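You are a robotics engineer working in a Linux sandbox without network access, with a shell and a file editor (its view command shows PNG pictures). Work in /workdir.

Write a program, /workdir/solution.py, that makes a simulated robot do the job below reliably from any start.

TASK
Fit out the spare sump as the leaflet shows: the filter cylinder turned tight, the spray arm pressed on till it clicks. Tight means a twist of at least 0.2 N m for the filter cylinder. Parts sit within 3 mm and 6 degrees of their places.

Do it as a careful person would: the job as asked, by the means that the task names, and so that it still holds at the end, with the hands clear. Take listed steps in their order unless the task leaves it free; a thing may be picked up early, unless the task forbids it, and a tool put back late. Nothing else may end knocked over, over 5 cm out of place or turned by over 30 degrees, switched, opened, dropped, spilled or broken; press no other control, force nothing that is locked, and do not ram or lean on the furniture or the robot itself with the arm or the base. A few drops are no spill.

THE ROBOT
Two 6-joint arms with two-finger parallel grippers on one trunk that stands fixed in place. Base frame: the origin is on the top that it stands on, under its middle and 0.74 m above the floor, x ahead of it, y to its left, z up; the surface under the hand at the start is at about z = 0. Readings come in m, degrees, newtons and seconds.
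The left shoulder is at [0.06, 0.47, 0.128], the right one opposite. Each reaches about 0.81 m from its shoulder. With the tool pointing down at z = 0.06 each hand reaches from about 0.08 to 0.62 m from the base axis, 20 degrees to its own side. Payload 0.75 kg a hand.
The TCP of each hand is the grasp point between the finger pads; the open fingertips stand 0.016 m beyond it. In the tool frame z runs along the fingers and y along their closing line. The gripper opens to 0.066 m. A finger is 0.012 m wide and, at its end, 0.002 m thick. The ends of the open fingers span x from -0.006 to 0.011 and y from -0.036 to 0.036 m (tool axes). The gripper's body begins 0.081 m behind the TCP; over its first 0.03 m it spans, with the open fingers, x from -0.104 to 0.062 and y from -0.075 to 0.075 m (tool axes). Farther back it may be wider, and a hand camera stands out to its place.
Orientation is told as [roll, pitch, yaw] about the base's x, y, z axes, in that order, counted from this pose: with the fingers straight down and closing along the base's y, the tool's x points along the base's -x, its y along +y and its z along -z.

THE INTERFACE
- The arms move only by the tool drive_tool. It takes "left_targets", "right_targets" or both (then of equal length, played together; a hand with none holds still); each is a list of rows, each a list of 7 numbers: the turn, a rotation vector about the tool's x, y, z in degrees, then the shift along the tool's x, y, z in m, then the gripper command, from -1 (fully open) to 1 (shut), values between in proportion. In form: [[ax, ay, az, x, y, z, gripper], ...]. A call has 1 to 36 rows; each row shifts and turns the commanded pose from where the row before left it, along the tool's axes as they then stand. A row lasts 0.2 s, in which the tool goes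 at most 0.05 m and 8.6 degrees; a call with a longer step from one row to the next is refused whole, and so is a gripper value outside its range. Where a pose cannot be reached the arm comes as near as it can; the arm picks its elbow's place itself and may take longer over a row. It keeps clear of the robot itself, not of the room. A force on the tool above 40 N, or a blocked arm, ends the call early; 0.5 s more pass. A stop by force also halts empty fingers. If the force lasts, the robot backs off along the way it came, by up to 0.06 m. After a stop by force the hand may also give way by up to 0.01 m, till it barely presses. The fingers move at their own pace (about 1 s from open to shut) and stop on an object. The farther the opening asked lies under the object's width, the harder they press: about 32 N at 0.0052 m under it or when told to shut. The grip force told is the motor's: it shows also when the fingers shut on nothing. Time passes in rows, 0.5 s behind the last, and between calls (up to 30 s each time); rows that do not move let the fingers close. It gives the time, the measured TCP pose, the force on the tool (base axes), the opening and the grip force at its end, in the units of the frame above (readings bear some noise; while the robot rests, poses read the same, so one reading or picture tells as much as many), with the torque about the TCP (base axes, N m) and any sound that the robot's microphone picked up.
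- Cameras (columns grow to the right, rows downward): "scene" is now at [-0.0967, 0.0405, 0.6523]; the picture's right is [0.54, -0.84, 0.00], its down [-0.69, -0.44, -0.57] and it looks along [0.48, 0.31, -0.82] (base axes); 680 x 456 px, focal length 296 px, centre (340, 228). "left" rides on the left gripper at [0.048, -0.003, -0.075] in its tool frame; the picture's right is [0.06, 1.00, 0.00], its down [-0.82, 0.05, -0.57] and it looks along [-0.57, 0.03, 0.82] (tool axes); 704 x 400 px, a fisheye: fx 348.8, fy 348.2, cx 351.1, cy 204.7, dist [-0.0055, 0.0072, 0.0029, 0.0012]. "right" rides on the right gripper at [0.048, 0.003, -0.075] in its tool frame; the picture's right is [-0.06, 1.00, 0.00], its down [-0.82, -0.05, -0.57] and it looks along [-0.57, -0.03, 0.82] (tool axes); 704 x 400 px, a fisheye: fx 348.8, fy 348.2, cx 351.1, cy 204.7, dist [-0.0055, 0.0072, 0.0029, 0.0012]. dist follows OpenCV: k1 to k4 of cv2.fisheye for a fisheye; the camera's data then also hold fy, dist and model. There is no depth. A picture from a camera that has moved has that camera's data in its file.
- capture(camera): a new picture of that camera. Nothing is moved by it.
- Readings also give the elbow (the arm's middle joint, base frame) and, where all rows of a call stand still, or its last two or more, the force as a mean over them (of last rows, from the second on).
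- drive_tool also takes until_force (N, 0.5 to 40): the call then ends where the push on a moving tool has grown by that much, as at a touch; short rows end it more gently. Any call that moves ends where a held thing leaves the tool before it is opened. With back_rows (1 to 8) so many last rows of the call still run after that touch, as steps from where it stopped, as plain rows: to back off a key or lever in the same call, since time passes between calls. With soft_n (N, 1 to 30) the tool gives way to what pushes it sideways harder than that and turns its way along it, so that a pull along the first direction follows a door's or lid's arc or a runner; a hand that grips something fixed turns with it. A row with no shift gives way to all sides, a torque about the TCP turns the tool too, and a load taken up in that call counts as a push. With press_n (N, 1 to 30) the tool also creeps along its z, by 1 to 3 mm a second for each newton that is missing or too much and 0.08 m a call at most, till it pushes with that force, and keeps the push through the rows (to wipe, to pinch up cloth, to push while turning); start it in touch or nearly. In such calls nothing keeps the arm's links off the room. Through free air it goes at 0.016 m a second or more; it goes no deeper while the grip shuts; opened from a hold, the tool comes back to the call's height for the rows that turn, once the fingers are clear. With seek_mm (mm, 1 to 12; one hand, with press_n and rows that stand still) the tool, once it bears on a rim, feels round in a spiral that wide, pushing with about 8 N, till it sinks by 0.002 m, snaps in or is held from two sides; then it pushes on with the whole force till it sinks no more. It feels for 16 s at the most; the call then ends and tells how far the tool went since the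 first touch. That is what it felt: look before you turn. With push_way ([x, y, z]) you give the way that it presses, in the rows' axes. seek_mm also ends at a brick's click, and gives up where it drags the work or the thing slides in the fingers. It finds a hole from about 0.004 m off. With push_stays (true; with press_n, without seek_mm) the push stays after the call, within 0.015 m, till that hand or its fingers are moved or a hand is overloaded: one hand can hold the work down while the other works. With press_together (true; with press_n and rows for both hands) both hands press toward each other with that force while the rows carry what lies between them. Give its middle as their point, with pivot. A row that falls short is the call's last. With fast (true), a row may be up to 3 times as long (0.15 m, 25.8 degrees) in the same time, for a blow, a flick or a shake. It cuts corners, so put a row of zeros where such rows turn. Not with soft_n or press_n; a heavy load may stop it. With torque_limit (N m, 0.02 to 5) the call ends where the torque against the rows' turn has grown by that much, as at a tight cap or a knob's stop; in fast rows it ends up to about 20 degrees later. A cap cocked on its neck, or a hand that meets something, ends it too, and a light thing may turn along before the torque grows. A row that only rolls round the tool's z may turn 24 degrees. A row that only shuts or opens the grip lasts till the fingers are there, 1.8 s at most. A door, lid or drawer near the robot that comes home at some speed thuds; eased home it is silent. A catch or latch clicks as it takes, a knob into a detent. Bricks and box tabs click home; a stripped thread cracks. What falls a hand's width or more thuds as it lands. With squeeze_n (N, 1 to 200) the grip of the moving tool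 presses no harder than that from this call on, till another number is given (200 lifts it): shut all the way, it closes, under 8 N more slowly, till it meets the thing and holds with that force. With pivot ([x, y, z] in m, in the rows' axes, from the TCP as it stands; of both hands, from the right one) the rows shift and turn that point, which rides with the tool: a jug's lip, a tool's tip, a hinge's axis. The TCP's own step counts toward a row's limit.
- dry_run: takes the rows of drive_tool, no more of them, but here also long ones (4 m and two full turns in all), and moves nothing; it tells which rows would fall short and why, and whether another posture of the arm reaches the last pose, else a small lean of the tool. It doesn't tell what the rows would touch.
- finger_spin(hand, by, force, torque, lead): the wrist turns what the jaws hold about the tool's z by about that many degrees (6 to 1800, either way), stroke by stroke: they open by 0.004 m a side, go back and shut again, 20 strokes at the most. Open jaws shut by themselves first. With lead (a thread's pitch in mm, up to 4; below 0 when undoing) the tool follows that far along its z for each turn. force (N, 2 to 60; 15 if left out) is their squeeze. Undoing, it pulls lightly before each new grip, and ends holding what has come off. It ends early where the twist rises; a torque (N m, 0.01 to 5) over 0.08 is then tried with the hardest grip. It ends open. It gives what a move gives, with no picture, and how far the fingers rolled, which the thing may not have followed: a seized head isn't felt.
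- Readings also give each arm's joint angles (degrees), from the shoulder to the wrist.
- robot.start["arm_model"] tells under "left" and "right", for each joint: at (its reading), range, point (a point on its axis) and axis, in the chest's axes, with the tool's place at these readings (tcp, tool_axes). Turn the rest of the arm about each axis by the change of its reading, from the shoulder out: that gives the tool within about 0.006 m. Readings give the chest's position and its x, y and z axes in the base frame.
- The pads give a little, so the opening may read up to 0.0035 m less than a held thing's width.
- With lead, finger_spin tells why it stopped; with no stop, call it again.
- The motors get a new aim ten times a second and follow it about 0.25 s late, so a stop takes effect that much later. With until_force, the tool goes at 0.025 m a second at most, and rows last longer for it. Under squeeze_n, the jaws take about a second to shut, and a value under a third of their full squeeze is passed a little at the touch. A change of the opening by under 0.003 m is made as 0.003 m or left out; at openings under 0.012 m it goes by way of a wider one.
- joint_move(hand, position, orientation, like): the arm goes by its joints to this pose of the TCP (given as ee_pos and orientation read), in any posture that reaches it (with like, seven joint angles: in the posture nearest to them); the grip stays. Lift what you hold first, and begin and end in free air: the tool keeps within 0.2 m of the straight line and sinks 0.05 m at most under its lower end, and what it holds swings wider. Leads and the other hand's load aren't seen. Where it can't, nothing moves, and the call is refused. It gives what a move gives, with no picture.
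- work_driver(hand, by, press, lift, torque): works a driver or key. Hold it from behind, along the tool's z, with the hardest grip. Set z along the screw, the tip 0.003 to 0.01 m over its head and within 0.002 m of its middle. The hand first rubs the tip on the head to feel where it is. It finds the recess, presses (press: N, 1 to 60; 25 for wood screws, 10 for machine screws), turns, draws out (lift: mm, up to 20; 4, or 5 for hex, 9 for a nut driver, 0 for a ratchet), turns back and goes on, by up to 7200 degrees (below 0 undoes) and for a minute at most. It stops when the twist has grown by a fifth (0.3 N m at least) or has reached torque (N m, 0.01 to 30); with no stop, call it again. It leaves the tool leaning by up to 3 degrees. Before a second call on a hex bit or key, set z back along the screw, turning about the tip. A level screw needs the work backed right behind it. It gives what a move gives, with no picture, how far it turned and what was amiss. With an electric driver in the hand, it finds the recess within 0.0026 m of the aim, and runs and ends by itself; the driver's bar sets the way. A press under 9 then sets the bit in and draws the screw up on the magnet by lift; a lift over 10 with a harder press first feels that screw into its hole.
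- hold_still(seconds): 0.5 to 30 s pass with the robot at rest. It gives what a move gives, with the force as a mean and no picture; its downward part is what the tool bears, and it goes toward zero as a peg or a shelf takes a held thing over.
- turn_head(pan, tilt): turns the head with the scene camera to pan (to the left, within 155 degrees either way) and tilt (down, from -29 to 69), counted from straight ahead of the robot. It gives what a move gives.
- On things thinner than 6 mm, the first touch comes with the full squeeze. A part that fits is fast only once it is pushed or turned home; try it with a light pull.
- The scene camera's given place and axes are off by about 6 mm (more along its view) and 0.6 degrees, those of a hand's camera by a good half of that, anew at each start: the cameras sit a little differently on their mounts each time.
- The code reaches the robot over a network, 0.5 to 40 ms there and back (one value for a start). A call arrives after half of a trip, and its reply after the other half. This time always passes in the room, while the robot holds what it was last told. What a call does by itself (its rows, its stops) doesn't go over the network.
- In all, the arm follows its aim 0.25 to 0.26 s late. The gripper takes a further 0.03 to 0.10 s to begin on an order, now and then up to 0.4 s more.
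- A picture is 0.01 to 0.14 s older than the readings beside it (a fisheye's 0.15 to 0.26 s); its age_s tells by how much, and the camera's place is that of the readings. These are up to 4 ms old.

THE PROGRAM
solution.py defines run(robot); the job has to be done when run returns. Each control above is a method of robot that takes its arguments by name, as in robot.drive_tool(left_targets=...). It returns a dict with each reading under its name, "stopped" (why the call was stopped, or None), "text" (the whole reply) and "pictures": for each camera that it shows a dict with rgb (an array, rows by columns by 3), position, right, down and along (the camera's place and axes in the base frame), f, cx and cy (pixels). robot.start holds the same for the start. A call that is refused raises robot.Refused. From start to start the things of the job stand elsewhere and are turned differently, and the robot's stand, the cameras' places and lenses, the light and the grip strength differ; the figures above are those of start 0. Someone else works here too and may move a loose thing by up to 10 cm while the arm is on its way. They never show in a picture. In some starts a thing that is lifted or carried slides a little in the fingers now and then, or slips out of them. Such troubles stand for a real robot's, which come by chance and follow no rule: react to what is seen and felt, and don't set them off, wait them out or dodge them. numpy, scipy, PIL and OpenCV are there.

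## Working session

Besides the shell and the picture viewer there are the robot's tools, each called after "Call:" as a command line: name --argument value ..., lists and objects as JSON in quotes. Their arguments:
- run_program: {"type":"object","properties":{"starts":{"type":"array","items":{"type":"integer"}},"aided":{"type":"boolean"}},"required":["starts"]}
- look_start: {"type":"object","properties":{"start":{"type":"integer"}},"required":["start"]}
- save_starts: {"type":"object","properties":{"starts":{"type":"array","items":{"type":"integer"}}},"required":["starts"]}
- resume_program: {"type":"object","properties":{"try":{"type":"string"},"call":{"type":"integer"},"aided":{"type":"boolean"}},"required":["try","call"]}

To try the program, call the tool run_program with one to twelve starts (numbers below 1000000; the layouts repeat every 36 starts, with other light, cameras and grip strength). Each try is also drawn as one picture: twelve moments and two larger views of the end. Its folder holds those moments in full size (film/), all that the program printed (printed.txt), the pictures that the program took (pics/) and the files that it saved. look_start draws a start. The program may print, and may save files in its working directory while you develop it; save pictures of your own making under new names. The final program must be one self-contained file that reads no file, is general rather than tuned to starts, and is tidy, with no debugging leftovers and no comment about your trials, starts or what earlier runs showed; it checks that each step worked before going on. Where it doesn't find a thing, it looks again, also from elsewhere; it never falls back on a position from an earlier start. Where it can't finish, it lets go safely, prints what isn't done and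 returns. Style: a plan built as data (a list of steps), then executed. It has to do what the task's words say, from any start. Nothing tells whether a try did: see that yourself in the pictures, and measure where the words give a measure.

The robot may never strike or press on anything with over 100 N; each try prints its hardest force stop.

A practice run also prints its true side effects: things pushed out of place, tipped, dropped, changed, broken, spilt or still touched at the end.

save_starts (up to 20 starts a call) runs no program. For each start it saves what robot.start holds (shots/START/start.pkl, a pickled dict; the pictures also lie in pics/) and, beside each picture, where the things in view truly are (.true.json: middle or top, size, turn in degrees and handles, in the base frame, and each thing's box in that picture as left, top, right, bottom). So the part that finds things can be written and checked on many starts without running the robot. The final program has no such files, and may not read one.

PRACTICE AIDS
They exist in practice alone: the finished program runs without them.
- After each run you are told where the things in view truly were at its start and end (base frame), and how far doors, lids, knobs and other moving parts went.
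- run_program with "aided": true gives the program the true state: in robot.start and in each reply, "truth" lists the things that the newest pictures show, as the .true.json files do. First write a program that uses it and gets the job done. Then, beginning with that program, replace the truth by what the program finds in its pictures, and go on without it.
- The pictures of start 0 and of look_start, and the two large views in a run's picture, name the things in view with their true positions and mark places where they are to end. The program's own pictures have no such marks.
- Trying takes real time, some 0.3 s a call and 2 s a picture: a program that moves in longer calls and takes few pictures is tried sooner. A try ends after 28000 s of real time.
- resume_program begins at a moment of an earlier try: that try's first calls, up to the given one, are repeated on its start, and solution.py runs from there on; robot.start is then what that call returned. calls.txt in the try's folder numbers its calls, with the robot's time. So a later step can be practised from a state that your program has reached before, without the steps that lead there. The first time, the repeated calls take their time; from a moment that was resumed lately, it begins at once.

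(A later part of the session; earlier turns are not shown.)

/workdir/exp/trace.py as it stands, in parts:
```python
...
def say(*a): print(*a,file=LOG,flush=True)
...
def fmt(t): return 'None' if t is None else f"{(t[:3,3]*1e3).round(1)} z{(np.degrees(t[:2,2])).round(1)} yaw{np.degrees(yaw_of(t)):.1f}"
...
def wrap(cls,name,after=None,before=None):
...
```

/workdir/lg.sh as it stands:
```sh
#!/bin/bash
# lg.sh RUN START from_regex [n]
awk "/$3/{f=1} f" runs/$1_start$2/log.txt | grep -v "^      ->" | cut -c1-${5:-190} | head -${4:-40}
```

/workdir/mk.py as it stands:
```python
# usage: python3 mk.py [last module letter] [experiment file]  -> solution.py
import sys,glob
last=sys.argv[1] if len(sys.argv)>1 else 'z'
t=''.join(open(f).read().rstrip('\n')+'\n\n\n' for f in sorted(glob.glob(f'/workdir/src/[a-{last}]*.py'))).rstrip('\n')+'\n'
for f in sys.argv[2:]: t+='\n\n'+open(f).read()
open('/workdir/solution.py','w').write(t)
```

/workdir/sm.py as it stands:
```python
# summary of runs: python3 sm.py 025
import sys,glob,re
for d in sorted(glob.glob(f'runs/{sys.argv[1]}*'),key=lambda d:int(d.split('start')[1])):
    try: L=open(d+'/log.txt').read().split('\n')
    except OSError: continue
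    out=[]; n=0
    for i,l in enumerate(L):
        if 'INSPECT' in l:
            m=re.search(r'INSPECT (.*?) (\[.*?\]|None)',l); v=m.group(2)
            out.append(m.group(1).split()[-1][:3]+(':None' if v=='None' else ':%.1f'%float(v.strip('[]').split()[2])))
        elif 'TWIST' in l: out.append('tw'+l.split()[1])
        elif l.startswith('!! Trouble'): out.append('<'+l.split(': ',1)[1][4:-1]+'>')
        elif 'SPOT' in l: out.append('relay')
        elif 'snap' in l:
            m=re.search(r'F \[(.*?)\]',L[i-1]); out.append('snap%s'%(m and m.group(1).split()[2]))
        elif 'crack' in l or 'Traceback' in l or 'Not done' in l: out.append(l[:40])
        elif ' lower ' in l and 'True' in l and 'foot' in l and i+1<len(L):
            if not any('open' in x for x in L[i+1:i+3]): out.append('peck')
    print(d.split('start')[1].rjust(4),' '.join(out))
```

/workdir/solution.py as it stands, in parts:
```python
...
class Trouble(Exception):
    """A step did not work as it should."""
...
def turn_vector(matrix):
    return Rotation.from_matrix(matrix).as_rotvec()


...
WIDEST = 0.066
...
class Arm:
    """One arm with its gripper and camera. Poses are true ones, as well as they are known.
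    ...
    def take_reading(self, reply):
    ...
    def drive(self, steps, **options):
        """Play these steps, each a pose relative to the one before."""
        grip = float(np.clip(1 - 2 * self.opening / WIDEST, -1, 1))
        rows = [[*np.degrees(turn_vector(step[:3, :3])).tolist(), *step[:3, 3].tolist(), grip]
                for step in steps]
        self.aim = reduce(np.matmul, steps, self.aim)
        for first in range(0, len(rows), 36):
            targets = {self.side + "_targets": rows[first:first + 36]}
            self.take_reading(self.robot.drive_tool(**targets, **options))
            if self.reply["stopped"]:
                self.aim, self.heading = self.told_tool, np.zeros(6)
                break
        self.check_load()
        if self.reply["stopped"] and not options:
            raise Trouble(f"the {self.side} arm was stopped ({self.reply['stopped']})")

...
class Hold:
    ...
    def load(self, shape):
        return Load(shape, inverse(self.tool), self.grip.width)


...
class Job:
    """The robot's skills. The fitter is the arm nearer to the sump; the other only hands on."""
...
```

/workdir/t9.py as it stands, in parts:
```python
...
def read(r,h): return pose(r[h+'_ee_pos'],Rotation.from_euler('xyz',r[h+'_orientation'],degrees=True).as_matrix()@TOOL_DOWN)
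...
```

Call:
run_program --starts '[14,1,18,19,20,21,23,24,25,27,29,31]' --aided true

```text
start 14: the program ran to its end; ended at 601 s after 392 calls; force stops 0; side effects: none; picture: runs/026_start14/film.png
truly, at the start (base frame, m): flat filter screen middle [0.287, 0.153, 0.011], turned -22.0 degrees; bearing ring middle [0.622, -0.327, 0.006], turned 128.0 degrees; strainer basket middle [0.327, -0.318, 0.028], turned -48.0 degrees; short spray arm middle [0.197, -0.22, 0.013], turned 172.0 degrees; filter cylinder middle [0.423, -0.202, 0.034], turned 96.0 degrees; chrome cover middle [0.305, 0.407, 0.011], turned 90.0 degrees; chrome cover middle [0.385, 0.41, 0.011], turned 90.0 degrees; stem cap middle [0.24, 0.565, 0.008], turned 90.0 degrees; thumb nut middle [0.26, -0.551, 0.124], turned -90.0 degrees; green handwheel middle [0.32, 0.322, 0.008], turned -56.0 degrees; chrome cover middle [0.465, 0.407, 0.011], turned 90.0 degrees; blue handwheel middle [0.406, 0.322, 0.008], turned -90.0 degrees; scrap tray middle [0.26, -0.437, 0.013], turned -92.0 degrees; pump housing middle [0.246, -0.605, 0.111], turned -90.0 degrees; red handwheel middle [0.492, 0.322, 0.008], turned -73.0 degrees; thumb nut middle [0.26, -0.659, 0.124], turned -90.0 degrees
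truly, at the end (base frame, m): flat filter screen middle [0.321, -0.064, 0.083], turned -90.0 degrees; strainer basket middle [0.321, -0.105, 0.083], turned -90.0 degrees; short spray arm middle [0.32, -0.025, 0.141], turned -89.0 degrees; filter cylinder middle [0.32, -0.105, 0.058], turned -72.0 degrees; thumb nut middle [0.26, -0.551, 0.124], turned -90.0 degrees; pump housing middle [0.246, -0.605, 0.111], turned -90.0 degrees; thumb nut middle [0.26, -0.659, 0.124], turned -90.0 degrees; new impeller middle [0.26, -0.605, 0.099], turned -90.0 degrees; stem cap middle [0.24, 0.565, 0.008], turned 90.0 degrees; scrap tray middle [0.26, -0.437, 0.013], turned -92.0 degrees; chrome cover middle [0.305, 0.407, 0.011], turned 90.0 degrees; leaflet middle [0.518, -0.606, 0.133], turned -91.0 degrees; chrome cover middle [0.385, 0.41, 0.011], turned 90.0 degrees; scaled impeller middle [0.245, -0.75, 0.012], turned -70.0 degrees; green handwheel middle [0.32, 0.322, 0.008], turned -56.0 degrees; chrome cover middle [0.465, 0.407, 0.011], turned 90.0 degrees
Trouble as I try to lay the flat filter screen into the sump: the flat filter screen isn't where it was.
The sump is fitted out.

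start 1: the program ran to its end; ended at 518 s after 354 calls; force stops 0; side effects: none; picture: runs/026_start1/film.png
truly, at the start (base frame, m): flat filter screen middle [0.282, 0.163, 0.011], turned 165.0 degrees; bearing ring middle [0.41, -0.323, 0.006], turned 38.0 degrees; strainer basket middle [0.122, -0.317, 0.028], turned 25.0 degrees; short spray arm middle [0.228, -0.214, 0.013], turned -3.0 degrees; filter cylinder middle [0.448, -0.149, 0.034], turned -44.0 degrees; thumb nut middle [0.26, -0.551, 0.124], turned -90.0 degrees; pump housing middle [0.246, -0.605, 0.111], turned -90.0 degrees; chrome cover middle [0.305, 0.407, 0.011], turned 90.0 degrees; thumb nut middle [0.26, -0.659, 0.124], turned -90.0 degrees; chrome cover middle [0.385, 0.41, 0.011], turned 90.0 degrees; scrap tray middle [0.26, -0.437, 0.013], turned -92.0 degrees; stem cap middle [0.24, 0.565, 0.008], turned 90.0 degrees; green handwheel middle [0.32, 0.322, 0.008], turned -56.0 degrees; chrome cover middle [0.465, 0.407, 0.011], turned 90.0 degrees; blue handwheel middle [0.406, 0.322, 0.008], turned -90.0 degrees; leaflet middle [0.514, -0.605, 0.133], turned -90.0 degrees
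truly, at the end (base frame, m): flat filter screen middle [0.319, -0.065, 0.083], turned -90.0 degrees; strainer basket middle [0.32, -0.104, 0.083], turned -91.0 degrees; short spray arm middle [0.32, -0.025, 0.141], turned 91.0 degrees; filter cylinder middle [0.32, -0.105, 0.058], turned 77.0 degrees; thumb nut middle [0.26, -0.551, 0.124], turned -90.0 degrees; pump housing middle [0.246, -0.605, 0.111], turned -90.0 degrees; thumb nut middle [0.26, -0.659, 0.124], turned -90.0 degrees; new impeller middle [0.26, -0.605, 0.099], turned -90.0 degrees; stem cap middle [0.24, 0.565, 0.008], turned 90.0 degrees; scrap tray middle [0.26, -0.437, 0.013], turned -92.0 degrees; chrome cover middle [0.305, 0.407, 0.011], turned 90.0 degrees; leaflet middle [0.514, -0.605, 0.133], turned -90.0 degrees; chrome cover middle [0.385, 0.41, 0.011], turned 90.0 degrees; scaled impeller middle [0.245, -0.75, 0.012], turned -70.0 degrees; green handwheel middle [0.32, 0.322, 0.008], turned -56.0 degrees; chrome cover middle [0.465, 0.407, 0.011], turned 90.0 degrees
The sump is fitted out.

start 18: the program ran to its end; ended at 502 s after 381 calls; force stops 0; side effects: none; picture: runs/026_start18/film.png
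truly, at the start (base frame, m): flat filter screen middle [0.306, 0.46, 0.011], turned -78.0 degrees; bearing ring middle [0.204, -0.044, 0.006], turned -1.0 degrees; strainer basket middle [0.336, -0.018, 0.028], turned 78.0 degrees; short spray arm middle [0.323, 0.073, 0.013], turned -3.0 degrees; filter cylinder middle [0.418, -0.04, 0.034], turned -99.0 degrees; thumb nut middle [0.26, -0.359, 0.124], turned -90.0 degrees; pump housing middle [0.246, -0.305, 0.111], turned -90.0 degrees; thumb nut middle [0.26, -0.251, 0.124], turned -90.0 degrees; scaled impeller middle [0.245, -0.45, 0.012], turned -70.0 degrees; leaflet middle [0.621, 0.228, 0.133], turned -90.0 degrees; leaflet middle [0.514, -0.305, 0.133], turned -90.0 degrees; green handwheel middle [0.32, 0.622, 0.008], turned -56.0 degrees; blue handwheel middle [0.406, 0.622, 0.008], turned -90.0 degrees; red handwheel middle [0.492, 0.622, 0.008], turned -73.0 degrees
truly, at the end (base frame, m): flat filter screen middle [0.32, 0.235, 0.083], turned -91.0 degrees; strainer basket middle [0.319, 0.195, 0.083], turned -92.0 degrees; short spray arm middle [0.32, 0.275, 0.141], turned 89.0 degrees; filter cylinder middle [0.32, 0.195, 0.058], turned -160.0 degrees; thumb nut middle [0.26, -0.359, 0.124], turned -90.0 degrees; scaled impeller middle [0.245, -0.45, 0.012], turned -70.0 degrees; green handwheel middle [0.32, 0.622, 0.008], turned -56.0 degrees; pump housing middle [0.246, -0.305, 0.111], turned -90.0 degrees; chrome cover middle [0.305, 0.707, 0.011], turned 90.0 degrees; blue handwheel middle [0.406, 0.622, 0.008], turned -90.0 degrees; thumb nut middle [0.26, -0.251, 0.124], turned -90.0 degrees; chrome cover middle [0.385, 0.71, 0.011], turned 90.0 degrees; red handwheel middle [0.492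, 0.622, 0.008], turned -73.0 degrees; chrome cover middle [0.465, 0.707, 0.011], turned 90.0 degrees; leaflet middle [0.514, -0.305, 0.133], turned -90.0 degrees
The sump is fitted out.

start 19: the program ran to its end; ended at 440 s after 304 calls; force stops 0; side effects: none; picture: runs/026_start19/film.png
truly, at the start (base frame, m): flat filter screen middle [0.353, 0.436, 0.011], turned -112.0 degrees; bearing ring middle [0.136, 0.0, 0.006], turned 140.0 degrees; strainer basket middle [0.351, -0.026, 0.028], turned -133.0 degrees; short spray arm middle [0.343, 0.079, 0.013], turned -3.0 degrees; filter cylinder middle [0.443, -0.02, 0.034], turned -79.0 degrees; thumb nut middle [0.26, -0.251, 0.124], turned -90.0 degrees; scrap tray middle [0.26, -0.137, 0.013], turned -92.0 degrees; pump housing middle [0.246, -0.305, 0.111], turned -90.0 degrees; leaflet middle [0.619, 0.235, 0.133], turned -90.0 degrees; thumb nut middle [0.26, -0.359, 0.124], turned -90.0 degrees; leaflet middle [0.514, -0.305, 0.133], turned -90.0 degrees; green handwheel middle [0.32, 0.622, 0.008], turned -56.0 degrees
truly, at the end (base frame, m): flat filter screen middle [0.32, 0.235, 0.083], turned -91.0 degrees; strainer basket middle [0.319, 0.196, 0.083], turned 89.0 degrees; short spray arm middle [0.32, 0.275, 0.141], turned -90.0 degrees; filter cylinder middle [0.32, 0.195, 0.058], turned -152.0 degrees; thumb nut middle [0.26, -0.359, 0.124], turned -90.0 degrees; scaled impeller middle [0.245, -0.45, 0.012], turned -70.0 degrees; pump housing middle [0.246, -0.305, 0.111], turned -90.0 degrees; green handwheel middle [0.32, 0.622, 0.008], turned -56.0 degrees; thumb nut middle [0.26, -0.251, 0.124], turned -90.0 degrees; blue handwheel middle [0.406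, 0.622, 0.008], turned -90.0 degrees; chrome cover middle [0.305, 0.707, 0.011], turned 90.0 degrees; chrome cover middle [0.385, 0.71, 0.011], turned 90.0 degrees; red handwheel middle [0.492, 0.622, 0.008], turned -73.0 degrees; chrome cover middle [0.465, 0.707, 0.011], turned 90.0 degrees; leaflet middle [0.514, -0.305, 0.133], turned -90.0 degrees; stem cap middle [0.24, 0.865, 0.008], turned 90.0 degrees
The sump is fitted out.

start 20: the program ran to its end; ended at 442 s after 301 calls; force stops 0; side effects: none; picture: runs/026_start20/film.png
truly, at the start (base frame, m): flat filter screen middle [0.385, 0.46, 0.011], turned -78.0 degrees; bearing ring middle [0.157, 0.038, 0.006], turned -113.0 degrees; strainer basket middle [0.448, -0.029, 0.028], turned -149.0 degrees; short spray arm middle [0.36, 0.077, 0.013], turned -1.0 degrees; filter cylinder middle [0.361, -0.089, 0.034], turned -89.0 degrees; thumb nut middle [0.26, -0.359, 0.124], turned -90.0 degrees; pump housing middle [0.246, -0.305, 0.111], turned -90.0 degrees; new impeller middle [0.26, -0.305, 0.099], turned -90.0 degrees; thumb nut middle [0.26, -0.251, 0.124], turned -90.0 degrees; leaflet middle [0.616, 0.225, 0.133], turned -89.0 degrees; scaled impeller middle [0.245, -0.45, 0.012], turned -70.0 degrees; leaflet middle [0.514, -0.305, 0.133], turned -90.0 degrees; blue handwheel middle [0.406, 0.622, 0.008], turned -90.0 degrees; green handwheel middle [0.32, 0.622, 0.008], turned -56.0 degrees; red handwheel middle [0.492, 0.622, 0.008], turned -73.0 degrees
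truly, at the end (base frame, m): flat filter screen middle [0.321, 0.235, 0.083], turned -91.0 degrees; strainer basket middle [0.319, 0.194, 0.083], turned 90.0 degrees; short spray arm middle [0.32, 0.275, 0.141], turned 90.0 degrees; filter cylinder middle [0.32, 0.195, 0.058], turned -134.0 degrees; thumb nut middle [0.26, -0.359, 0.124], turned -90.0 degrees; scaled impeller middle [0.245, -0.45, 0.012], turned -70.0 degrees; pump housing middle [0.246, -0.305, 0.111], turned -90.0 degrees; green handwheel middle [0.32, 0.622, 0.008], turned -56.0 degrees; thumb nut middle [0.26, -0.251, 0.124], turned -90.0 degrees; chrome cover middle [0.305, 0.707, 0.011], turned 90.0 degrees; blue handwheel middle [0.406, 0.622, 0.008], turned -90.0 degrees; chrome cover middle [0.385, 0.71, 0.011], turned 90.0 degrees; red handwheel middle [0.492, 0.622, 0.008], turned -73.0 degrees; chrome cover middle [0.465, 0.707, 0.011], turned 90.0 degrees; leaflet middle [0.514, -0.305, 0.133], turned -90.0 degrees; stem cap middle [0.24, 0.865, 0.008], turned 90.0 degrees
The sump is fitted out.

start 21: the program ran to its end; ended at 530 s after 344 calls; force stops 0; side effects: none; picture: runs/026_start21/film.png
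truly, at the start (base frame, m): flat filter screen middle [0.337, 0.169, 0.011], turned 3.0 degrees; bearing ring middle [0.312, -0.313, 0.006], turned -101.0 degrees; strainer basket middle [0.1, -0.223, 0.028], turned -170.0 degrees; short spray arm middle [0.356, -0.226, 0.013], turned 6.0 degrees; filter cylinder middle [0.467, -0.318, 0.034], turned -110.0 degrees; thumb nut middle [0.26, -0.551, 0.124], turned -90.0 degrees; chrome cover middle [0.385, 0.41, 0.011], turned 90.0 degrees; chrome cover middle [0.465, 0.407, 0.011], turned 90.0 degrees; chrome cover middle [0.305, 0.407, 0.011], turned 90.0 degrees; scrap tray middle [0.26, -0.437, 0.013], turned -92.0 degrees; blue handwheel middle [0.406, 0.322, 0.008], turned -90.0 degrees; pump housing middle [0.246, -0.605, 0.111], turned -90.0 degrees; green handwheel middle [0.32, 0.322, 0.008], turned -56.0 degrees; red handwheel middle [0.492, 0.322, 0.008], turned -73.0 degrees; stem cap middle [0.24, 0.565, 0.008], turned 90.0 degrees; leaflet middle [0.618, 0.625, 0.133], turned -90.0 degrees
truly, at the end (base frame, m): flat filter screen middle [0.32, -0.066, 0.083], turned -91.0 degrees; strainer basket middle [0.32, -0.106, 0.083], turned 90.0 degrees; short spray arm middle [0.32, -0.025, 0.141], turned -92.0 degrees; filter cylinder middle [0.32, -0.105, 0.058], turned 59.0 degrees; thumb nut middle [0.26, -0.551, 0.124], turned -90.0 degrees; pump housing middle [0.246, -0.605, 0.111], turned -90.0 degrees; thumb nut middle [0.26, -0.659, 0.124], turned -90.0 degrees; new impeller middle [0.26, -0.605, 0.099], turned -90.0 degrees; stem cap middle [0.24, 0.565, 0.008], turned 90.0 degrees; scrap tray middle [0.26, -0.437, 0.013], turned -92.0 degrees; chrome cover middle [0.305, 0.407, 0.011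], turned 90.0 degrees; leaflet middle [0.514, -0.605, 0.133], turned -90.0 degrees; chrome cover middle [0.385, 0.41, 0.011], turned 90.0 degrees; scaled impeller middle [0.245, -0.75, 0.012], turned -70.0 degrees; green handwheel middle [0.32, 0.322, 0.008], turned -56.0 degrees; chrome cover middle [0.465, 0.407, 0.011], turned 90.0 degrees
Trouble as I try to lay the flat filter screen into the sump: the flat filter screen slipped out of the fingers.
Trouble as I try to lay the flat filter screen into the sump: the flat filter screen isn't where it was.
The sump is fitted out.

start 23: the program ran to its end; ended at 591 s after 398 calls; force stops 0; side effects: none; picture: runs/026_start23/film.png
truly, at the start (base frame, m): flat filter screen middle [0.369, 0.096, 0.011], turned 24.0 degrees; bearing ring middle [0.219, -0.331, 0.006], turned -81.0 degrees; strainer basket middle [0.358, -0.354, 0.028], turned 73.0 degrees; short spray arm middle [0.272, -0.267, 0.013], turned -1.0 degrees; filter cylinder middle [0.478, -0.38, 0.034], turned -111.0 degrees; thumb nut middle [0.26, -0.601, 0.124], turned -90.0 degrees; stem cap middle [0.24, 0.515, 0.008], turned 90.0 degrees; chrome cover middle [0.305, 0.357, 0.011], turned 90.0 degrees; chrome cover middle [0.385, 0.36, 0.011], turned 90.0 degrees; scrap tray middle [0.26, -0.487, 0.013], turned -92.0 degrees; pump housing middle [0.247, -0.655, 0.111], turned -90.0 degrees; chrome cover middle [0.465, 0.357, 0.011], turned 90.0 degrees; green handwheel middle [0.32, 0.272, 0.008], turned -56.0 degrees; thumb nut middle [0.26, -0.709, 0.124], turned -90.0 degrees; blue handwheel middle [0.406, 0.272, 0.008], turned -90.0 degrees; leaflet middle [0.618, 0.575, 0.133], turned -90.0 degrees
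truly, at the end (base frame, m): flat filter screen middle [0.321, -0.115, 0.083], turned -90.0 degrees; strainer basket middle [0.321, -0.155, 0.083], turned -90.0 degrees; short spray arm middle [0.32, -0.075, 0.141], turned -88.0 degrees; filter cylinder middle [0.32, -0.155, 0.058], turned 115.0 degrees; thumb nut middle [0.26, -0.601, 0.124], turned -90.0 degrees; pump housing middle [0.247, -0.655, 0.111], turned -90.0 degrees; new impeller middle [0.26, -0.655, 0.099], turned -90.0 degrees; thumb nut middle [0.26, -0.709, 0.124], turned -90.0 degrees; stem cap middle [0.24, 0.515, 0.008], turned 90.0 degrees; scrap tray middle [0.26, -0.487, 0.013], turned -92.0 degrees; leaflet middle [0.514, -0.655, 0.133], turned -90.0 degrees; chrome cover middle [0.305, 0.357, 0.011], turned 90.0 degrees; chrome cover middle [0.385, 0.36, 0.011], turned 90.0 degrees; scaled impeller middle [0.245, -0.8, 0.012], turned -70.0 degrees; chrome cover middle [0.465, 0.357, 0.011], turned 90.0 degrees; green handwheel middle [0.32, 0.272, 0.008], turned -56.0 degrees
Trouble as I try to lay the flat filter screen into the sump: the flat filter screen isn't where it was.
Trouble as I try to put the bearing ring over the spindle: the bearing ring slipped out of the fingers.
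The sump is fitted out.

start 24: the program ran to its end; ended at 561 s after 364 calls; force stops 0; side effects: none; picture: runs/026_start24/film.png
truly, at the start (base frame, m): flat filter screen middle [0.209, 0.135, 0.011], turned -177.0 degrees; bearing ring middle [0.184, -0.304, 0.006], turned -60.0 degrees; strainer basket middle [0.382, -0.339, 0.028], turned -44.0 degrees; short spray arm middle [0.237, -0.211, 0.013], turned -7.0 degrees; filter cylinder middle [0.495, -0.295, 0.034], turned -88.0 degrees; thumb nut middle [0.26, -0.551, 0.124], turned -90.0 degrees; chrome cover middle [0.305, 0.407, 0.011], turned 90.0 degrees; chrome cover middle [0.385, 0.41, 0.011], turned 90.0 degrees; stem cap middle [0.24, 0.565, 0.008], turned 90.0 degrees; green handwheel middle [0.32, 0.322, 0.008], turned -56.0 degrees; chrome cover middle [0.465, 0.407, 0.011], turned 90.0 degrees; pump housing middle [0.246, -0.605, 0.111], turned -90.0 degrees; blue handwheel middle [0.406, 0.322, 0.008], turned -90.0 degrees; scrap tray middle [0.26, -0.437, 0.013], turned -92.0 degrees; thumb nut middle [0.26, -0.659, 0.124], turned -90.0 degrees; red handwheel middle [0.492, 0.322, 0.008], turned -73.0 degrees
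truly, at the end (base frame, m): flat filter screen middle [0.32, -0.065, 0.083], turned -89.0 degrees; bearing ring middle [0.32, -0.025, 0.122], turned 119.0 degrees; strainer basket middle [0.32, -0.105, 0.083], turned 90.0 degrees; short spray arm middle [0.32, -0.025, 0.141], turned 91.0 degrees; filter cylinder middle [0.32, -0.105, 0.058], turned -89.0 degrees; thumb nut middle [0.26, -0.551, 0.124], turned -90.0 degrees; pump housing middle [0.246, -0.605, 0.111], turned -90.0 degrees; thumb nut middle [0.26, -0.659, 0.124], turned -90.0 degrees; new impeller middle [0.26, -0.605, 0.099], turned -90.0 degrees; stem cap middle [0.24, 0.565, 0.008], turned 90.0 degrees; scrap tray middle [0.26, -0.437, 0.013], turned -92.0 degrees; chrome cover middle [0.305, 0.407, 0.011], turned 90.0 degrees; leaflet middle [0.514, -0.605, 0.133], turned -90.0 degrees; chrome cover middle [0.385, 0.41, 0.011], turned 90.0 degrees; scaled impeller middle [0.245, -0.75, 0.012], turned -70.0 degrees; green handwheel middle [0.32, 0.322, 0.008], turned -56.0 degrees
Trouble as I try to lay the flat filter screen into the sump: the flat filter screen isn't where it was.
The sump is fitted out.

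start 25: the program ran to its end; ended at 549 s after 363 calls; force stops 0; side effects: none; picture: runs/026_start25/film.png
truly, at the start (base frame, m): flat filter screen middle [0.345, 0.148, 0.011], turned 149.0 degrees; bearing ring middle [0.117, -0.268, 0.006], turned 141.0 degrees; strainer basket middle [0.392, -0.301, 0.028], turned -141.0 degrees; short spray arm middle [0.331, -0.216, 0.013], turned 0.0 degrees; filter cylinder middle [0.481, -0.303, 0.034], turned -84.0 degrees; thumb nut middle [0.26, -0.551, 0.124], turned -90.0 degrees; chrome cover middle [0.385, 0.41, 0.011], turned 90.0 degrees; chrome cover middle [0.465, 0.407, 0.011], turned 90.0 degrees; chrome cover middle [0.305, 0.407, 0.011], turned 90.0 degrees; scrap tray middle [0.26, -0.437, 0.013], turned -92.0 degrees; pump housing middle [0.246, -0.605, 0.111], turned -90.0 degrees; blue handwheel middle [0.406, 0.322, 0.008], turned -90.0 degrees; green handwheel middle [0.32, 0.322, 0.008], turned -56.0 degrees; red handwheel middle [0.492, 0.322, 0.008], turned -73.0 degrees; stem cap middle [0.24, 0.565, 0.008], turned 90.0 degrees; thumb nut middle [0.26, -0.659, 0.124], turned -90.0 degrees
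truly, at the end (base frame, m): flat filter screen middle [0.32, -0.065, 0.083], turned -90.0 degrees; strainer basket middle [0.32, -0.106, 0.083], turned 90.0 degrees; short spray arm middle [0.32, -0.025, 0.141], turned -90.0 degrees; filter cylinder middle [0.32, -0.105, 0.058], turned -114.0 degrees; thumb nut middle [0.26, -0.551, 0.124], turned -90.0 degrees; pump housing middle [0.246, -0.605, 0.111], turned -90.0 degrees; thumb nut middle [0.26, -0.659, 0.124], turned -90.0 degrees; new impeller middle [0.26, -0.605, 0.099], turned -90.0 degrees; stem cap middle [0.24, 0.565, 0.008], turned 90.0 degrees; scrap tray middle [0.26, -0.437, 0.013], turned -92.0 degrees; chrome cover middle [0.305, 0.407, 0.011], turned 90.0 degrees; leaflet middle [0.514, -0.605, 0.133], turned -90.0 degrees; chrome cover middle [0.385, 0.41, 0.011], turned 90.0 degrees; scaled impeller middle [0.245, -0.75, 0.012], turned -70.0 degrees; green handwheel middle [0.32, 0.322, 0.008], turned -56.0 degrees; chrome cover middle [0.465, 0.407, 0.011], turned 90.0 degrees
Trouble as I try to lay the flat filter screen into the sump: the flat filter screen isn't where it was.
The sump is fitted out.

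start 27: the program ran to its end; ended at 512 s after 349 calls; force stops 0; side effects: none; picture: runs/026_start27/film.png
truly, at the start (base frame, m): flat filter screen middle [0.224, 0.164, 0.011], turned -168.0 degrees; bearing ring middle [0.11, -0.189, 0.006], turned -51.0 degrees; strainer basket middle [0.466, -0.122, 0.028], turned 90.0 degrees; short spray arm middle [0.333, -0.245, 0.013], turned 3.0 degrees; filter cylinder middle [0.432, -0.326, 0.034], turned 87.0 degrees; chrome cover middle [0.385, 0.41, 0.011], turned 90.0 degrees; chrome cover middle [0.465, 0.407, 0.011], turned 90.0 degrees; chrome cover middle [0.305, 0.407, 0.011], turned 90.0 degrees; blue handwheel middle [0.406, 0.322, 0.008], turned -90.0 degrees; thumb nut middle [0.26, -0.551, 0.124], turned -90.0 degrees; green handwheel middle [0.32, 0.322, 0.008], turned -56.0 degrees; red handwheel middle [0.492, 0.322, 0.008], turned -73.0 degrees; leaflet middle [0.619, 0.625, 0.133], turned -90.0 degrees; scrap tray middle [0.26, -0.437, 0.013], turned -92.0 degrees; stem cap middle [0.24, 0.565, 0.008], turned 90.0 degrees; pump housing middle [0.246, -0.605, 0.111], turned -90.0 degrees
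truly, at the end (base frame, m): flat filter screen middle [0.32, -0.066, 0.083], turned -91.0 degrees; strainer basket middle [0.321, -0.104, 0.083], turned 89.0 degrees; short spray arm middle [0.32, -0.025, 0.141], turned -90.0 degrees; filter cylinder middle [0.32, -0.105, 0.058], turned 72.0 degrees; thumb nut middle [0.26, -0.551, 0.124], turned -90.0 degrees; pump housing middle [0.246, -0.605, 0.111], turned -90.0 degrees; thumb nut middle [0.26, -0.659, 0.124], turned -90.0 degrees; new impeller middle [0.26, -0.605, 0.099], turned -90.0 degrees; stem cap middle [0.24, 0.565, 0.008], turned 90.0 degrees; scrap tray middle [0.26, -0.437, 0.013], turned -92.0 degrees; chrome cover middle [0.305, 0.407, 0.011], turned 90.0 degrees; leaflet middle [0.514, -0.605, 0.133], turned -90.0 degrees; chrome cover middle [0.385, 0.41, 0.011], turned 90.0 degrees; scaled impeller middle [0.245, -0.75, 0.012], turned -70.0 degrees; green handwheel middle [0.32, 0.322, 0.008], turned -56.0 degrees; chrome cover middle [0.465, 0.407, 0.011], turned 90.0 degrees
Trouble as I try to lay the flat filter screen into the sump: the flat filter screen isn't where it was.
The sump is fitted out.

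start 29: the program ran to its end; ended at 484 s after 336 calls; force stops 0; side effects: none; picture: runs/026_start29/film.png
truly, at the start (base frame, m): flat filter screen middle [0.35, 0.439, 0.011], turned 53.0 degrees; bearing ring middle [0.21, -0.015, 0.006], turned -32.0 degrees; strainer basket middle [0.415, -0.01, 0.028], turned -178.0 degrees; short spray arm middle [0.362, 0.072, 0.013], turned -4.0 degrees; filter cylinder middle [0.538, -0.036, 0.034], turned -119.0 degrees; thumb nut middle [0.26, -0.359, 0.124], turned -90.0 degrees; pump housing middle [0.246, -0.305, 0.111], turned -90.0 degrees; thumb nut middle [0.26, -0.251, 0.124], turned -90.0 degrees; leaflet middle [0.619, 0.235, 0.133], turned -90.0 degrees; scaled impeller middle [0.245, -0.45, 0.012], turned -70.0 degrees; leaflet middle [0.514, -0.305, 0.133], turned -90.0 degrees; blue handwheel middle [0.406, 0.622, 0.008], turned -90.0 degrees; green handwheel middle [0.32, 0.622, 0.008], turned -56.0 degrees; red handwheel middle [0.492, 0.622, 0.008], turned -73.0 degrees
truly, at the end (base frame, m): flat filter screen middle [0.321, 0.235, 0.083], turned -90.0 degrees; strainer basket middle [0.319, 0.195, 0.083], turned 90.0 degrees; short spray arm middle [0.32, 0.275, 0.141], turned 90.0 degrees; filter cylinder middle [0.32, 0.195, 0.058], turned 46.0 degrees; thumb nut middle [0.26, -0.359, 0.124], turned -90.0 degrees; scaled impeller middle [0.245, -0.45, 0.012], turned -70.0 degrees; pump housing middle [0.246, -0.305, 0.111], turned -90.0 degrees; green handwheel middle [0.32, 0.622, 0.008], turned -56.0 degrees; chrome cover middle [0.305, 0.707, 0.011], turned 90.0 degrees; thumb nut middle [0.26, -0.251, 0.124], turned -90.0 degrees; blue handwheel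 middle [0.406, 0.622, 0.008], turned -90.0 degrees; chrome cover middle [0.385, 0.71, 0.011], turned 90.0 degrees; red handwheel middle [0.492, 0.622, 0.008], turned -73.0 degrees; chrome cover middle [0.465, 0.707, 0.011], turned 90.0 degrees; leaflet middle [0.514, -0.305, 0.133], turned -90.0 degrees
The sump is fitted out.

start 31: the program ran to its end; ended at 533 s after 362 calls; force stops 0; side effects: none; picture: runs/026_start31/film.png
truly, at the start (base frame, m): flat filter screen middle [0.386, 0.432, 0.011], turned 66.0 degrees; bearing ring middle [0.345, -0.012, 0.006], turned 37.0 degrees; strainer basket middle [0.529, -0.036, 0.028], turned -156.0 degrees; short spray arm middle [0.36, 0.077, 0.013], turned -1.0 degrees; filter cylinder middle [0.426, -0.022, 0.034], turned -92.0 degrees; thumb nut middle [0.26, -0.359, 0.124], turned -90.0 degrees; pump housing middle [0.246, -0.305, 0.111], turned -90.0 degrees; new impeller middle [0.26, -0.305, 0.099], turned -90.0 degrees; thumb nut middle [0.26, -0.251, 0.124], turned -90.0 degrees; scaled impeller middle [0.245, -0.45, 0.012], turned -70.0 degrees; leaflet middle [0.514, -0.305, 0.133], turned -90.0 degrees; leaflet middle [0.619, 0.235, 0.133], turned -90.0 degrees; scrap tray middle [0.26, -0.137, 0.013], turned -92.0 degrees
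truly, at the end (base frame, m): flat filter screen middle [0.32, 0.235, 0.083], turned -90.0 degrees; strainer basket middle [0.321, 0.195, 0.083], turned 90.0 degrees; short spray arm middle [0.32, 0.275, 0.141], turned -92.0 degrees; filter cylinder middle [0.32, 0.195, 0.058], turned -154.0 degrees; thumb nut middle [0.26, -0.359, 0.124], turned -90.0 degrees; scaled impeller middle [0.245, -0.45, 0.012], turned -70.0 degrees; pump housing middle [0.246, -0.305, 0.111], turned -90.0 degrees; green handwheel middle [0.32, 0.622, 0.008], turned -56.0 degrees; chrome cover middle [0.305, 0.707, 0.011], turned 90.0 degrees; blue handwheel middle [0.406, 0.622, 0.008], turned -90.0 degrees; thumb nut middle [0.26, -0.251, 0.124], turned -90.0 degrees; chrome cover middle [0.385, 0.71, 0.011], turned 90.0 degrees; red handwheel middle [0.492, 0.622, 0.008], turned -73.0 degrees; chrome cover middle [0.465, 0.707, 0.011], turned 90.0 degrees; leaflet middle [0.514, -0.305, 0.133], turned -90.0 degrees; stem cap middle [0.24, 0.865, 0.008], turned 90.0 degrees
Trouble as I try to set the filter cylinder into the bore: the filter cylinder isn't where it was.
The sump is fitted out.
```

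```bash
cd /workdir && python3 sm.py 026; ./lg.sh 026 14 "fit bearing ring" 22 170; for s in 21 23; do grep -B6 -A8 "slipped" runs/026_start$s/log.txt | grep -v "^      ->" | cut -c1-230; done
```

```text
   1 relay scr:73.5 cyl:26.2 twNone tw76 tw1 cyl:23.6 bas:55.2 rin:116.4 arm:128.2 snap29.8 arm:127.0
  14 <flat filter screen isn't where it was> relay scr:73.2 cyl:26.2 twNone twNone tw74 tw1 cyl:23.3 bas:55.0 rin:117.1 arm:128.4 snap24.3 arm:127.1
  18 scr:72.4 cyl:26.5 twNone tw78 tw0 cyl:23.6 peck peck peck peck bas:55.2 rin:118.6 rin:117.0 arm:128.1 snap30.3 arm:126.9
  19 scr:73.2 cyl:25.9 twNone tw92 tw1 cyl:22.9 bas:55.5 rin:116.6 arm:128.1 snap19.4 arm:127.2
  20 scr:72.2 cyl:26.3 twNone tw91 tw0 cyl:23.5 bas:55.1 rin:117.2 arm:127.9 snap26.6 arm:126.8
  21 relay <flat filter screen slipped out of the fingers> <flat filter screen isn't where it was> scr:72.8 cyl:26.3 twNone tw77 tw1 cyl:23.0 bas:54.9 rin:116.0 arm:128.0 snap22.1 arm:126.9
  23 <flat filter screen isn't where it was> relay scr:72.5 cyl:26.1 twNone tw76 tw2 cyl:23.0 bas:55.0 <bearing ring slipped out of the fingers> rin:116.8 arm:128.3 snap28.5 arm:127.2
  24 <flat filter screen isn't where it was> relay scr:73.0 cyl:26.2 twNone tw92 tw1 cyl:23.2 bas:55.1 rin:116.7 arm:128.3 snap29.9 arm:126.9
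  25 <flat filter screen isn't where it was> relay scr:73.5 cyl:26.4 twNone tw89 tw0 cyl:23.6 bas:55.0 rin:116.6 arm:128.4 snap25.1 arm:127.0
  27 <flat filter screen isn't where it was> scr:72.8 cyl:26.2 twNone tw76 tw1 cyl:23.3 bas:55.3 rin:117.0 arm:128.1 snap25.3 arm:126.7
  29 scr:None scr:74.2 relay cyl:25.7 twNone tw90 tw1 cyl:22.9 bas:54.9 rin:116.8 arm:128.4 snap22.7 arm:127.3
  31 scr:74.8 <filter cylinder isn't where it was> cyl:26.0 twNone tw91 tw1 cyl:23.1 relay bas:55.3 rin:116.5 arm:127.8 snap28.5 arm:126.9
== #266 62s fit bearing ring
 #266 HOLD bearing ring right direct=True w0.0365 z0.01 yaw30 tilt12 cost7.4 at [ 623.9 -324.5    0. ] z[0. 0.] yaw0.0
  #266 route right n30 to [ 518. -339.  202.] worst 0.1
     arrived [1.3 4.4 1.3 1.  0.2 0.4] F [6.3 1.7 0.9]
    d45 #269 ing ring 0.89 n63 [ 1.2 -0.2 -0.6 -0.   0.1 -0. ]  T([0.622, -0.327, 0.006], 128.0, 0)
== #269 63s take bearing ring
  #269 route right n20 to [ 605. -345.  116.] worst 2.6
     arrived [-2.3  1.2 -5.9 -0.1  1.1  0.1] F [9.  1.1 0.1]
    d46 #272 ing ring 0.90 n66 [-0.5  0.  -0.6 -0.   0.1 -0. ]  T([0.622, -0.327, 0.006], 128.0, 0)
    d47 #275 ing ring 0.87 n61 [ 0.4  0.3 -1.3 -0.1  0.1 -0. ]  T([0.622, -0.327, 0.006], 128.0, 0)
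    d48 #278 ing ring 0.80 n57 [-0.1  0.4 -1.7 -0.1  0.1 -0.1]  T([0.622, -0.327, 0.006], 128.0, 0)
   #286 settle(8) [ 1.1 -0.1  0.9  0.2 -0.3 -0. ]
   #288 settle(0) [-0.1 -1.  -1.6 -0.2  0.1 -0. ]
   #289 open 0.0 0.0365 F [-4.4 -1.   2.7] [ 0.01  0.02 -0.01] [ 622.  -332.4   14.6] z[10.   5.8] yaw-149.8
    d49 #291 ing ring 0.67 n37 [ 0.2 -0.3 -0.1 -0.   0.   0. ]  T([0.622, -0.325, 0.006], 128.0, 0)
== #292 64s set_in
  #292 route right n30 to [323. -29. 186.] worst 1.2
     arrived [-0.5 -5.4 -6.1 -1.4 -1.   0. ] F [-2.8 -5.2 -1.6]
    d50 #295 ing ring 0.95 n56 [ 0.   0.2 -0.3  0.6 -0.3  0.1]  T([0.32, -0.029, 0.17], 174.0, 1)
    load slide [-0.2  0.   0.3  0.2 -0.7 -0.1] gap 0.0365
    d51 #295 sump 1.00 n49 [ 0.2 -0.8  0.  -0.1 -0.   0. ] 
    d52 #298 ing ring 0.93 n55 [ 0.   0.3 -0.4  0.9 -0.4  0. ]  T([0.321, -0.022, 0.161], 174.0, 0)
    d6 #31 r screen 0.96 n151 [ 0.6  0.2 -0.1 -0.   0.1 -0.2]  T([0.336, 0.169, 0.011], 3.0, 0)
== #32 26s put_down
 SPOT [140. 120.   0.] z[0. 0.] yaw90.0
  #32 route left n22 to [141.  79.  60.] worst 0.0
  #33 stopped in row 6 (left hand): the held thing left the tool; the commanded pose is now the measured one []
!! Trouble as I try to lay the flat filter screen into the sump: the flat filter screen slipped out of the fingers.
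== #33 28s recover
   #34 open 0.012 0.0121 F [-0.4  0.4  0. ] [-0.04 -0.08  0.02] [268.  143.6  67.8] z[0.1 0.3] yaw67.7
== #35 28s fit flat filter screen
  #35 route left n25 to [260. 540. 300.] worst 0.0
     arrived [ 0.8  1.8  0.2 -1.5 -0.7 -0.2] F [2.9 1.4 1.5]
 #39 SURVEY [('leaf', 526, 622, 0), ('leaf', 515, -48, 0), ('leaf', 411, -583, 2), ('sump', 324, -55, -88), ('scre', 320, 160, 12), ('arm', 360, -212, 6), ('cyli', 464, -301, 0), ('bask', 112, -209, 9), ('ring', 314, -299, 0)]
 #39 HOLD flat filter screen left direct=False w0.0456 z0.013 yaw72 tilt-0 cost0.0 at [320. 160.   0.] z[0. 0.] yaw12.0
  #39 route left n24 to [282. 155. 121.] worst 0.0
   #276 open 0.0 0.0366 F [-1.6 -0.7  5.6] [-0.04 -0.11 -0.04] [ 209.8 -323.4   18.9] z[-0.1 -0.2] yaw-105.0
    d52 #278 ing ring 0.95 n56 [-0.6  0.  -0.2  0.1 -0.  -0. ]  T([0.219, -0.331, 0.006], -81.0, 0)
== #279 69s set_in
  #279 route right n42 to [306. -72. 188.] worst 0.1
  #280 stopped in row 6 (right hand): the held thing left the tool; the commanded pose is now the measured one ['heard: thud']
!! Trouble as I try to put the bearing ring over the spindle: the bearing ring slipped out of the fingers.
== #280 70s recover
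   #281 open 0.012 0.0119 F [ 0.8 -0.2  0.1] [ 0.05  0.02 -0.01] [ 209.6 -325.7  188.2] z[-0.7 -0.6] yaw-105.7
== #282 70s fit bearing ring
  #282 route right n18 to [ 260. -540.  300.] worst 0.0
     arrived [-1.8 -0.3 -1.8  1.3  0.4 -0. ] F [-1.6  1.1 -3.2]
 #286 SURVEY [('leaf', 507, -113, 0), ('leaf', 512, 564, -2), ('leaf', 401, -640, -2), ('sump', 308, -109, -89), ('scre', 308, -109, -89), ('cyli', 309, -149, 46), ('bask', 308, -149, -89), ('arm', 262, -256, -1), ('ring', 209, -3
 #286 HOLD bearing ring right direct=True w0.0365 z0.01 yaw75 tilt-0 cost0.0 at [ 208.6 -317.1    0. ] z[0. 0.] yaw0.0
  #286 route right n18 to [ 209. -314.  118.] worst 0.0
```

```bash
cd /workdir && cat > exp/drop.py <<'E'
DROPPED=set(); ROWS=lambda: 6
_follow=Arm.follow
def follow(self,path):
    if self.load is not None and len(path)>10 and self.load.shape not in DROPPED and INROUTE[0]:
        sh=self.load.shape; DROPPED.add(sh); k=min(ROWS(),len(path)-2)
        drive=self.drive
        def cut(steps,**o):
            g=float(np.clip(1-2*(self.load.width+0.012)/WIDEST,-1,1))
            rows=[[*np.degrees(turn_vector(s[:3,:3])).tolist(),*s[:3,3].tolist(),1.0 if i<k-2 else g] for i,s in enumerate(steps[:k])]
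            self.load=None
            self.take_reading(self.robot.drive_tool(**{self.side+'_targets':rows}))
            self.aim=self.told_tool
        self.drive=cut
        try: _follow(self,path)
        finally: del self.drive
        self.take_reading(self.robot.hold_still(seconds=1.0))
        say('DROP',sh.name,'from',fmt(self.tool)); LAST.append(sh)
        raise Trouble(f'the {sh.name} was let go')
    return _follow(self,path)
Arm.follow=follow
INROUTE=[False]; LAST=[]
_travel=Job.travel
def travel(j,a,g):
    INROUTE[0]=True
    try: _travel(j,a,g)
    finally: INROUTE[0]=False
Job.travel=travel
def _landed(r,c,b,s):
    while LAST: sh=LAST.pop(); say('LANDED',sh.name,TRUTH.get(sh.name),'now',CALLS[0],'found',fmt(b.places.get(sh)))
wrap(Bench,'update',_landed)
E
python3 mk.py z exp/trace.py exp/drop.py && python3 -c "import ast;ast.parse(open('solution.py').read())"
```

```text
(no output)
```

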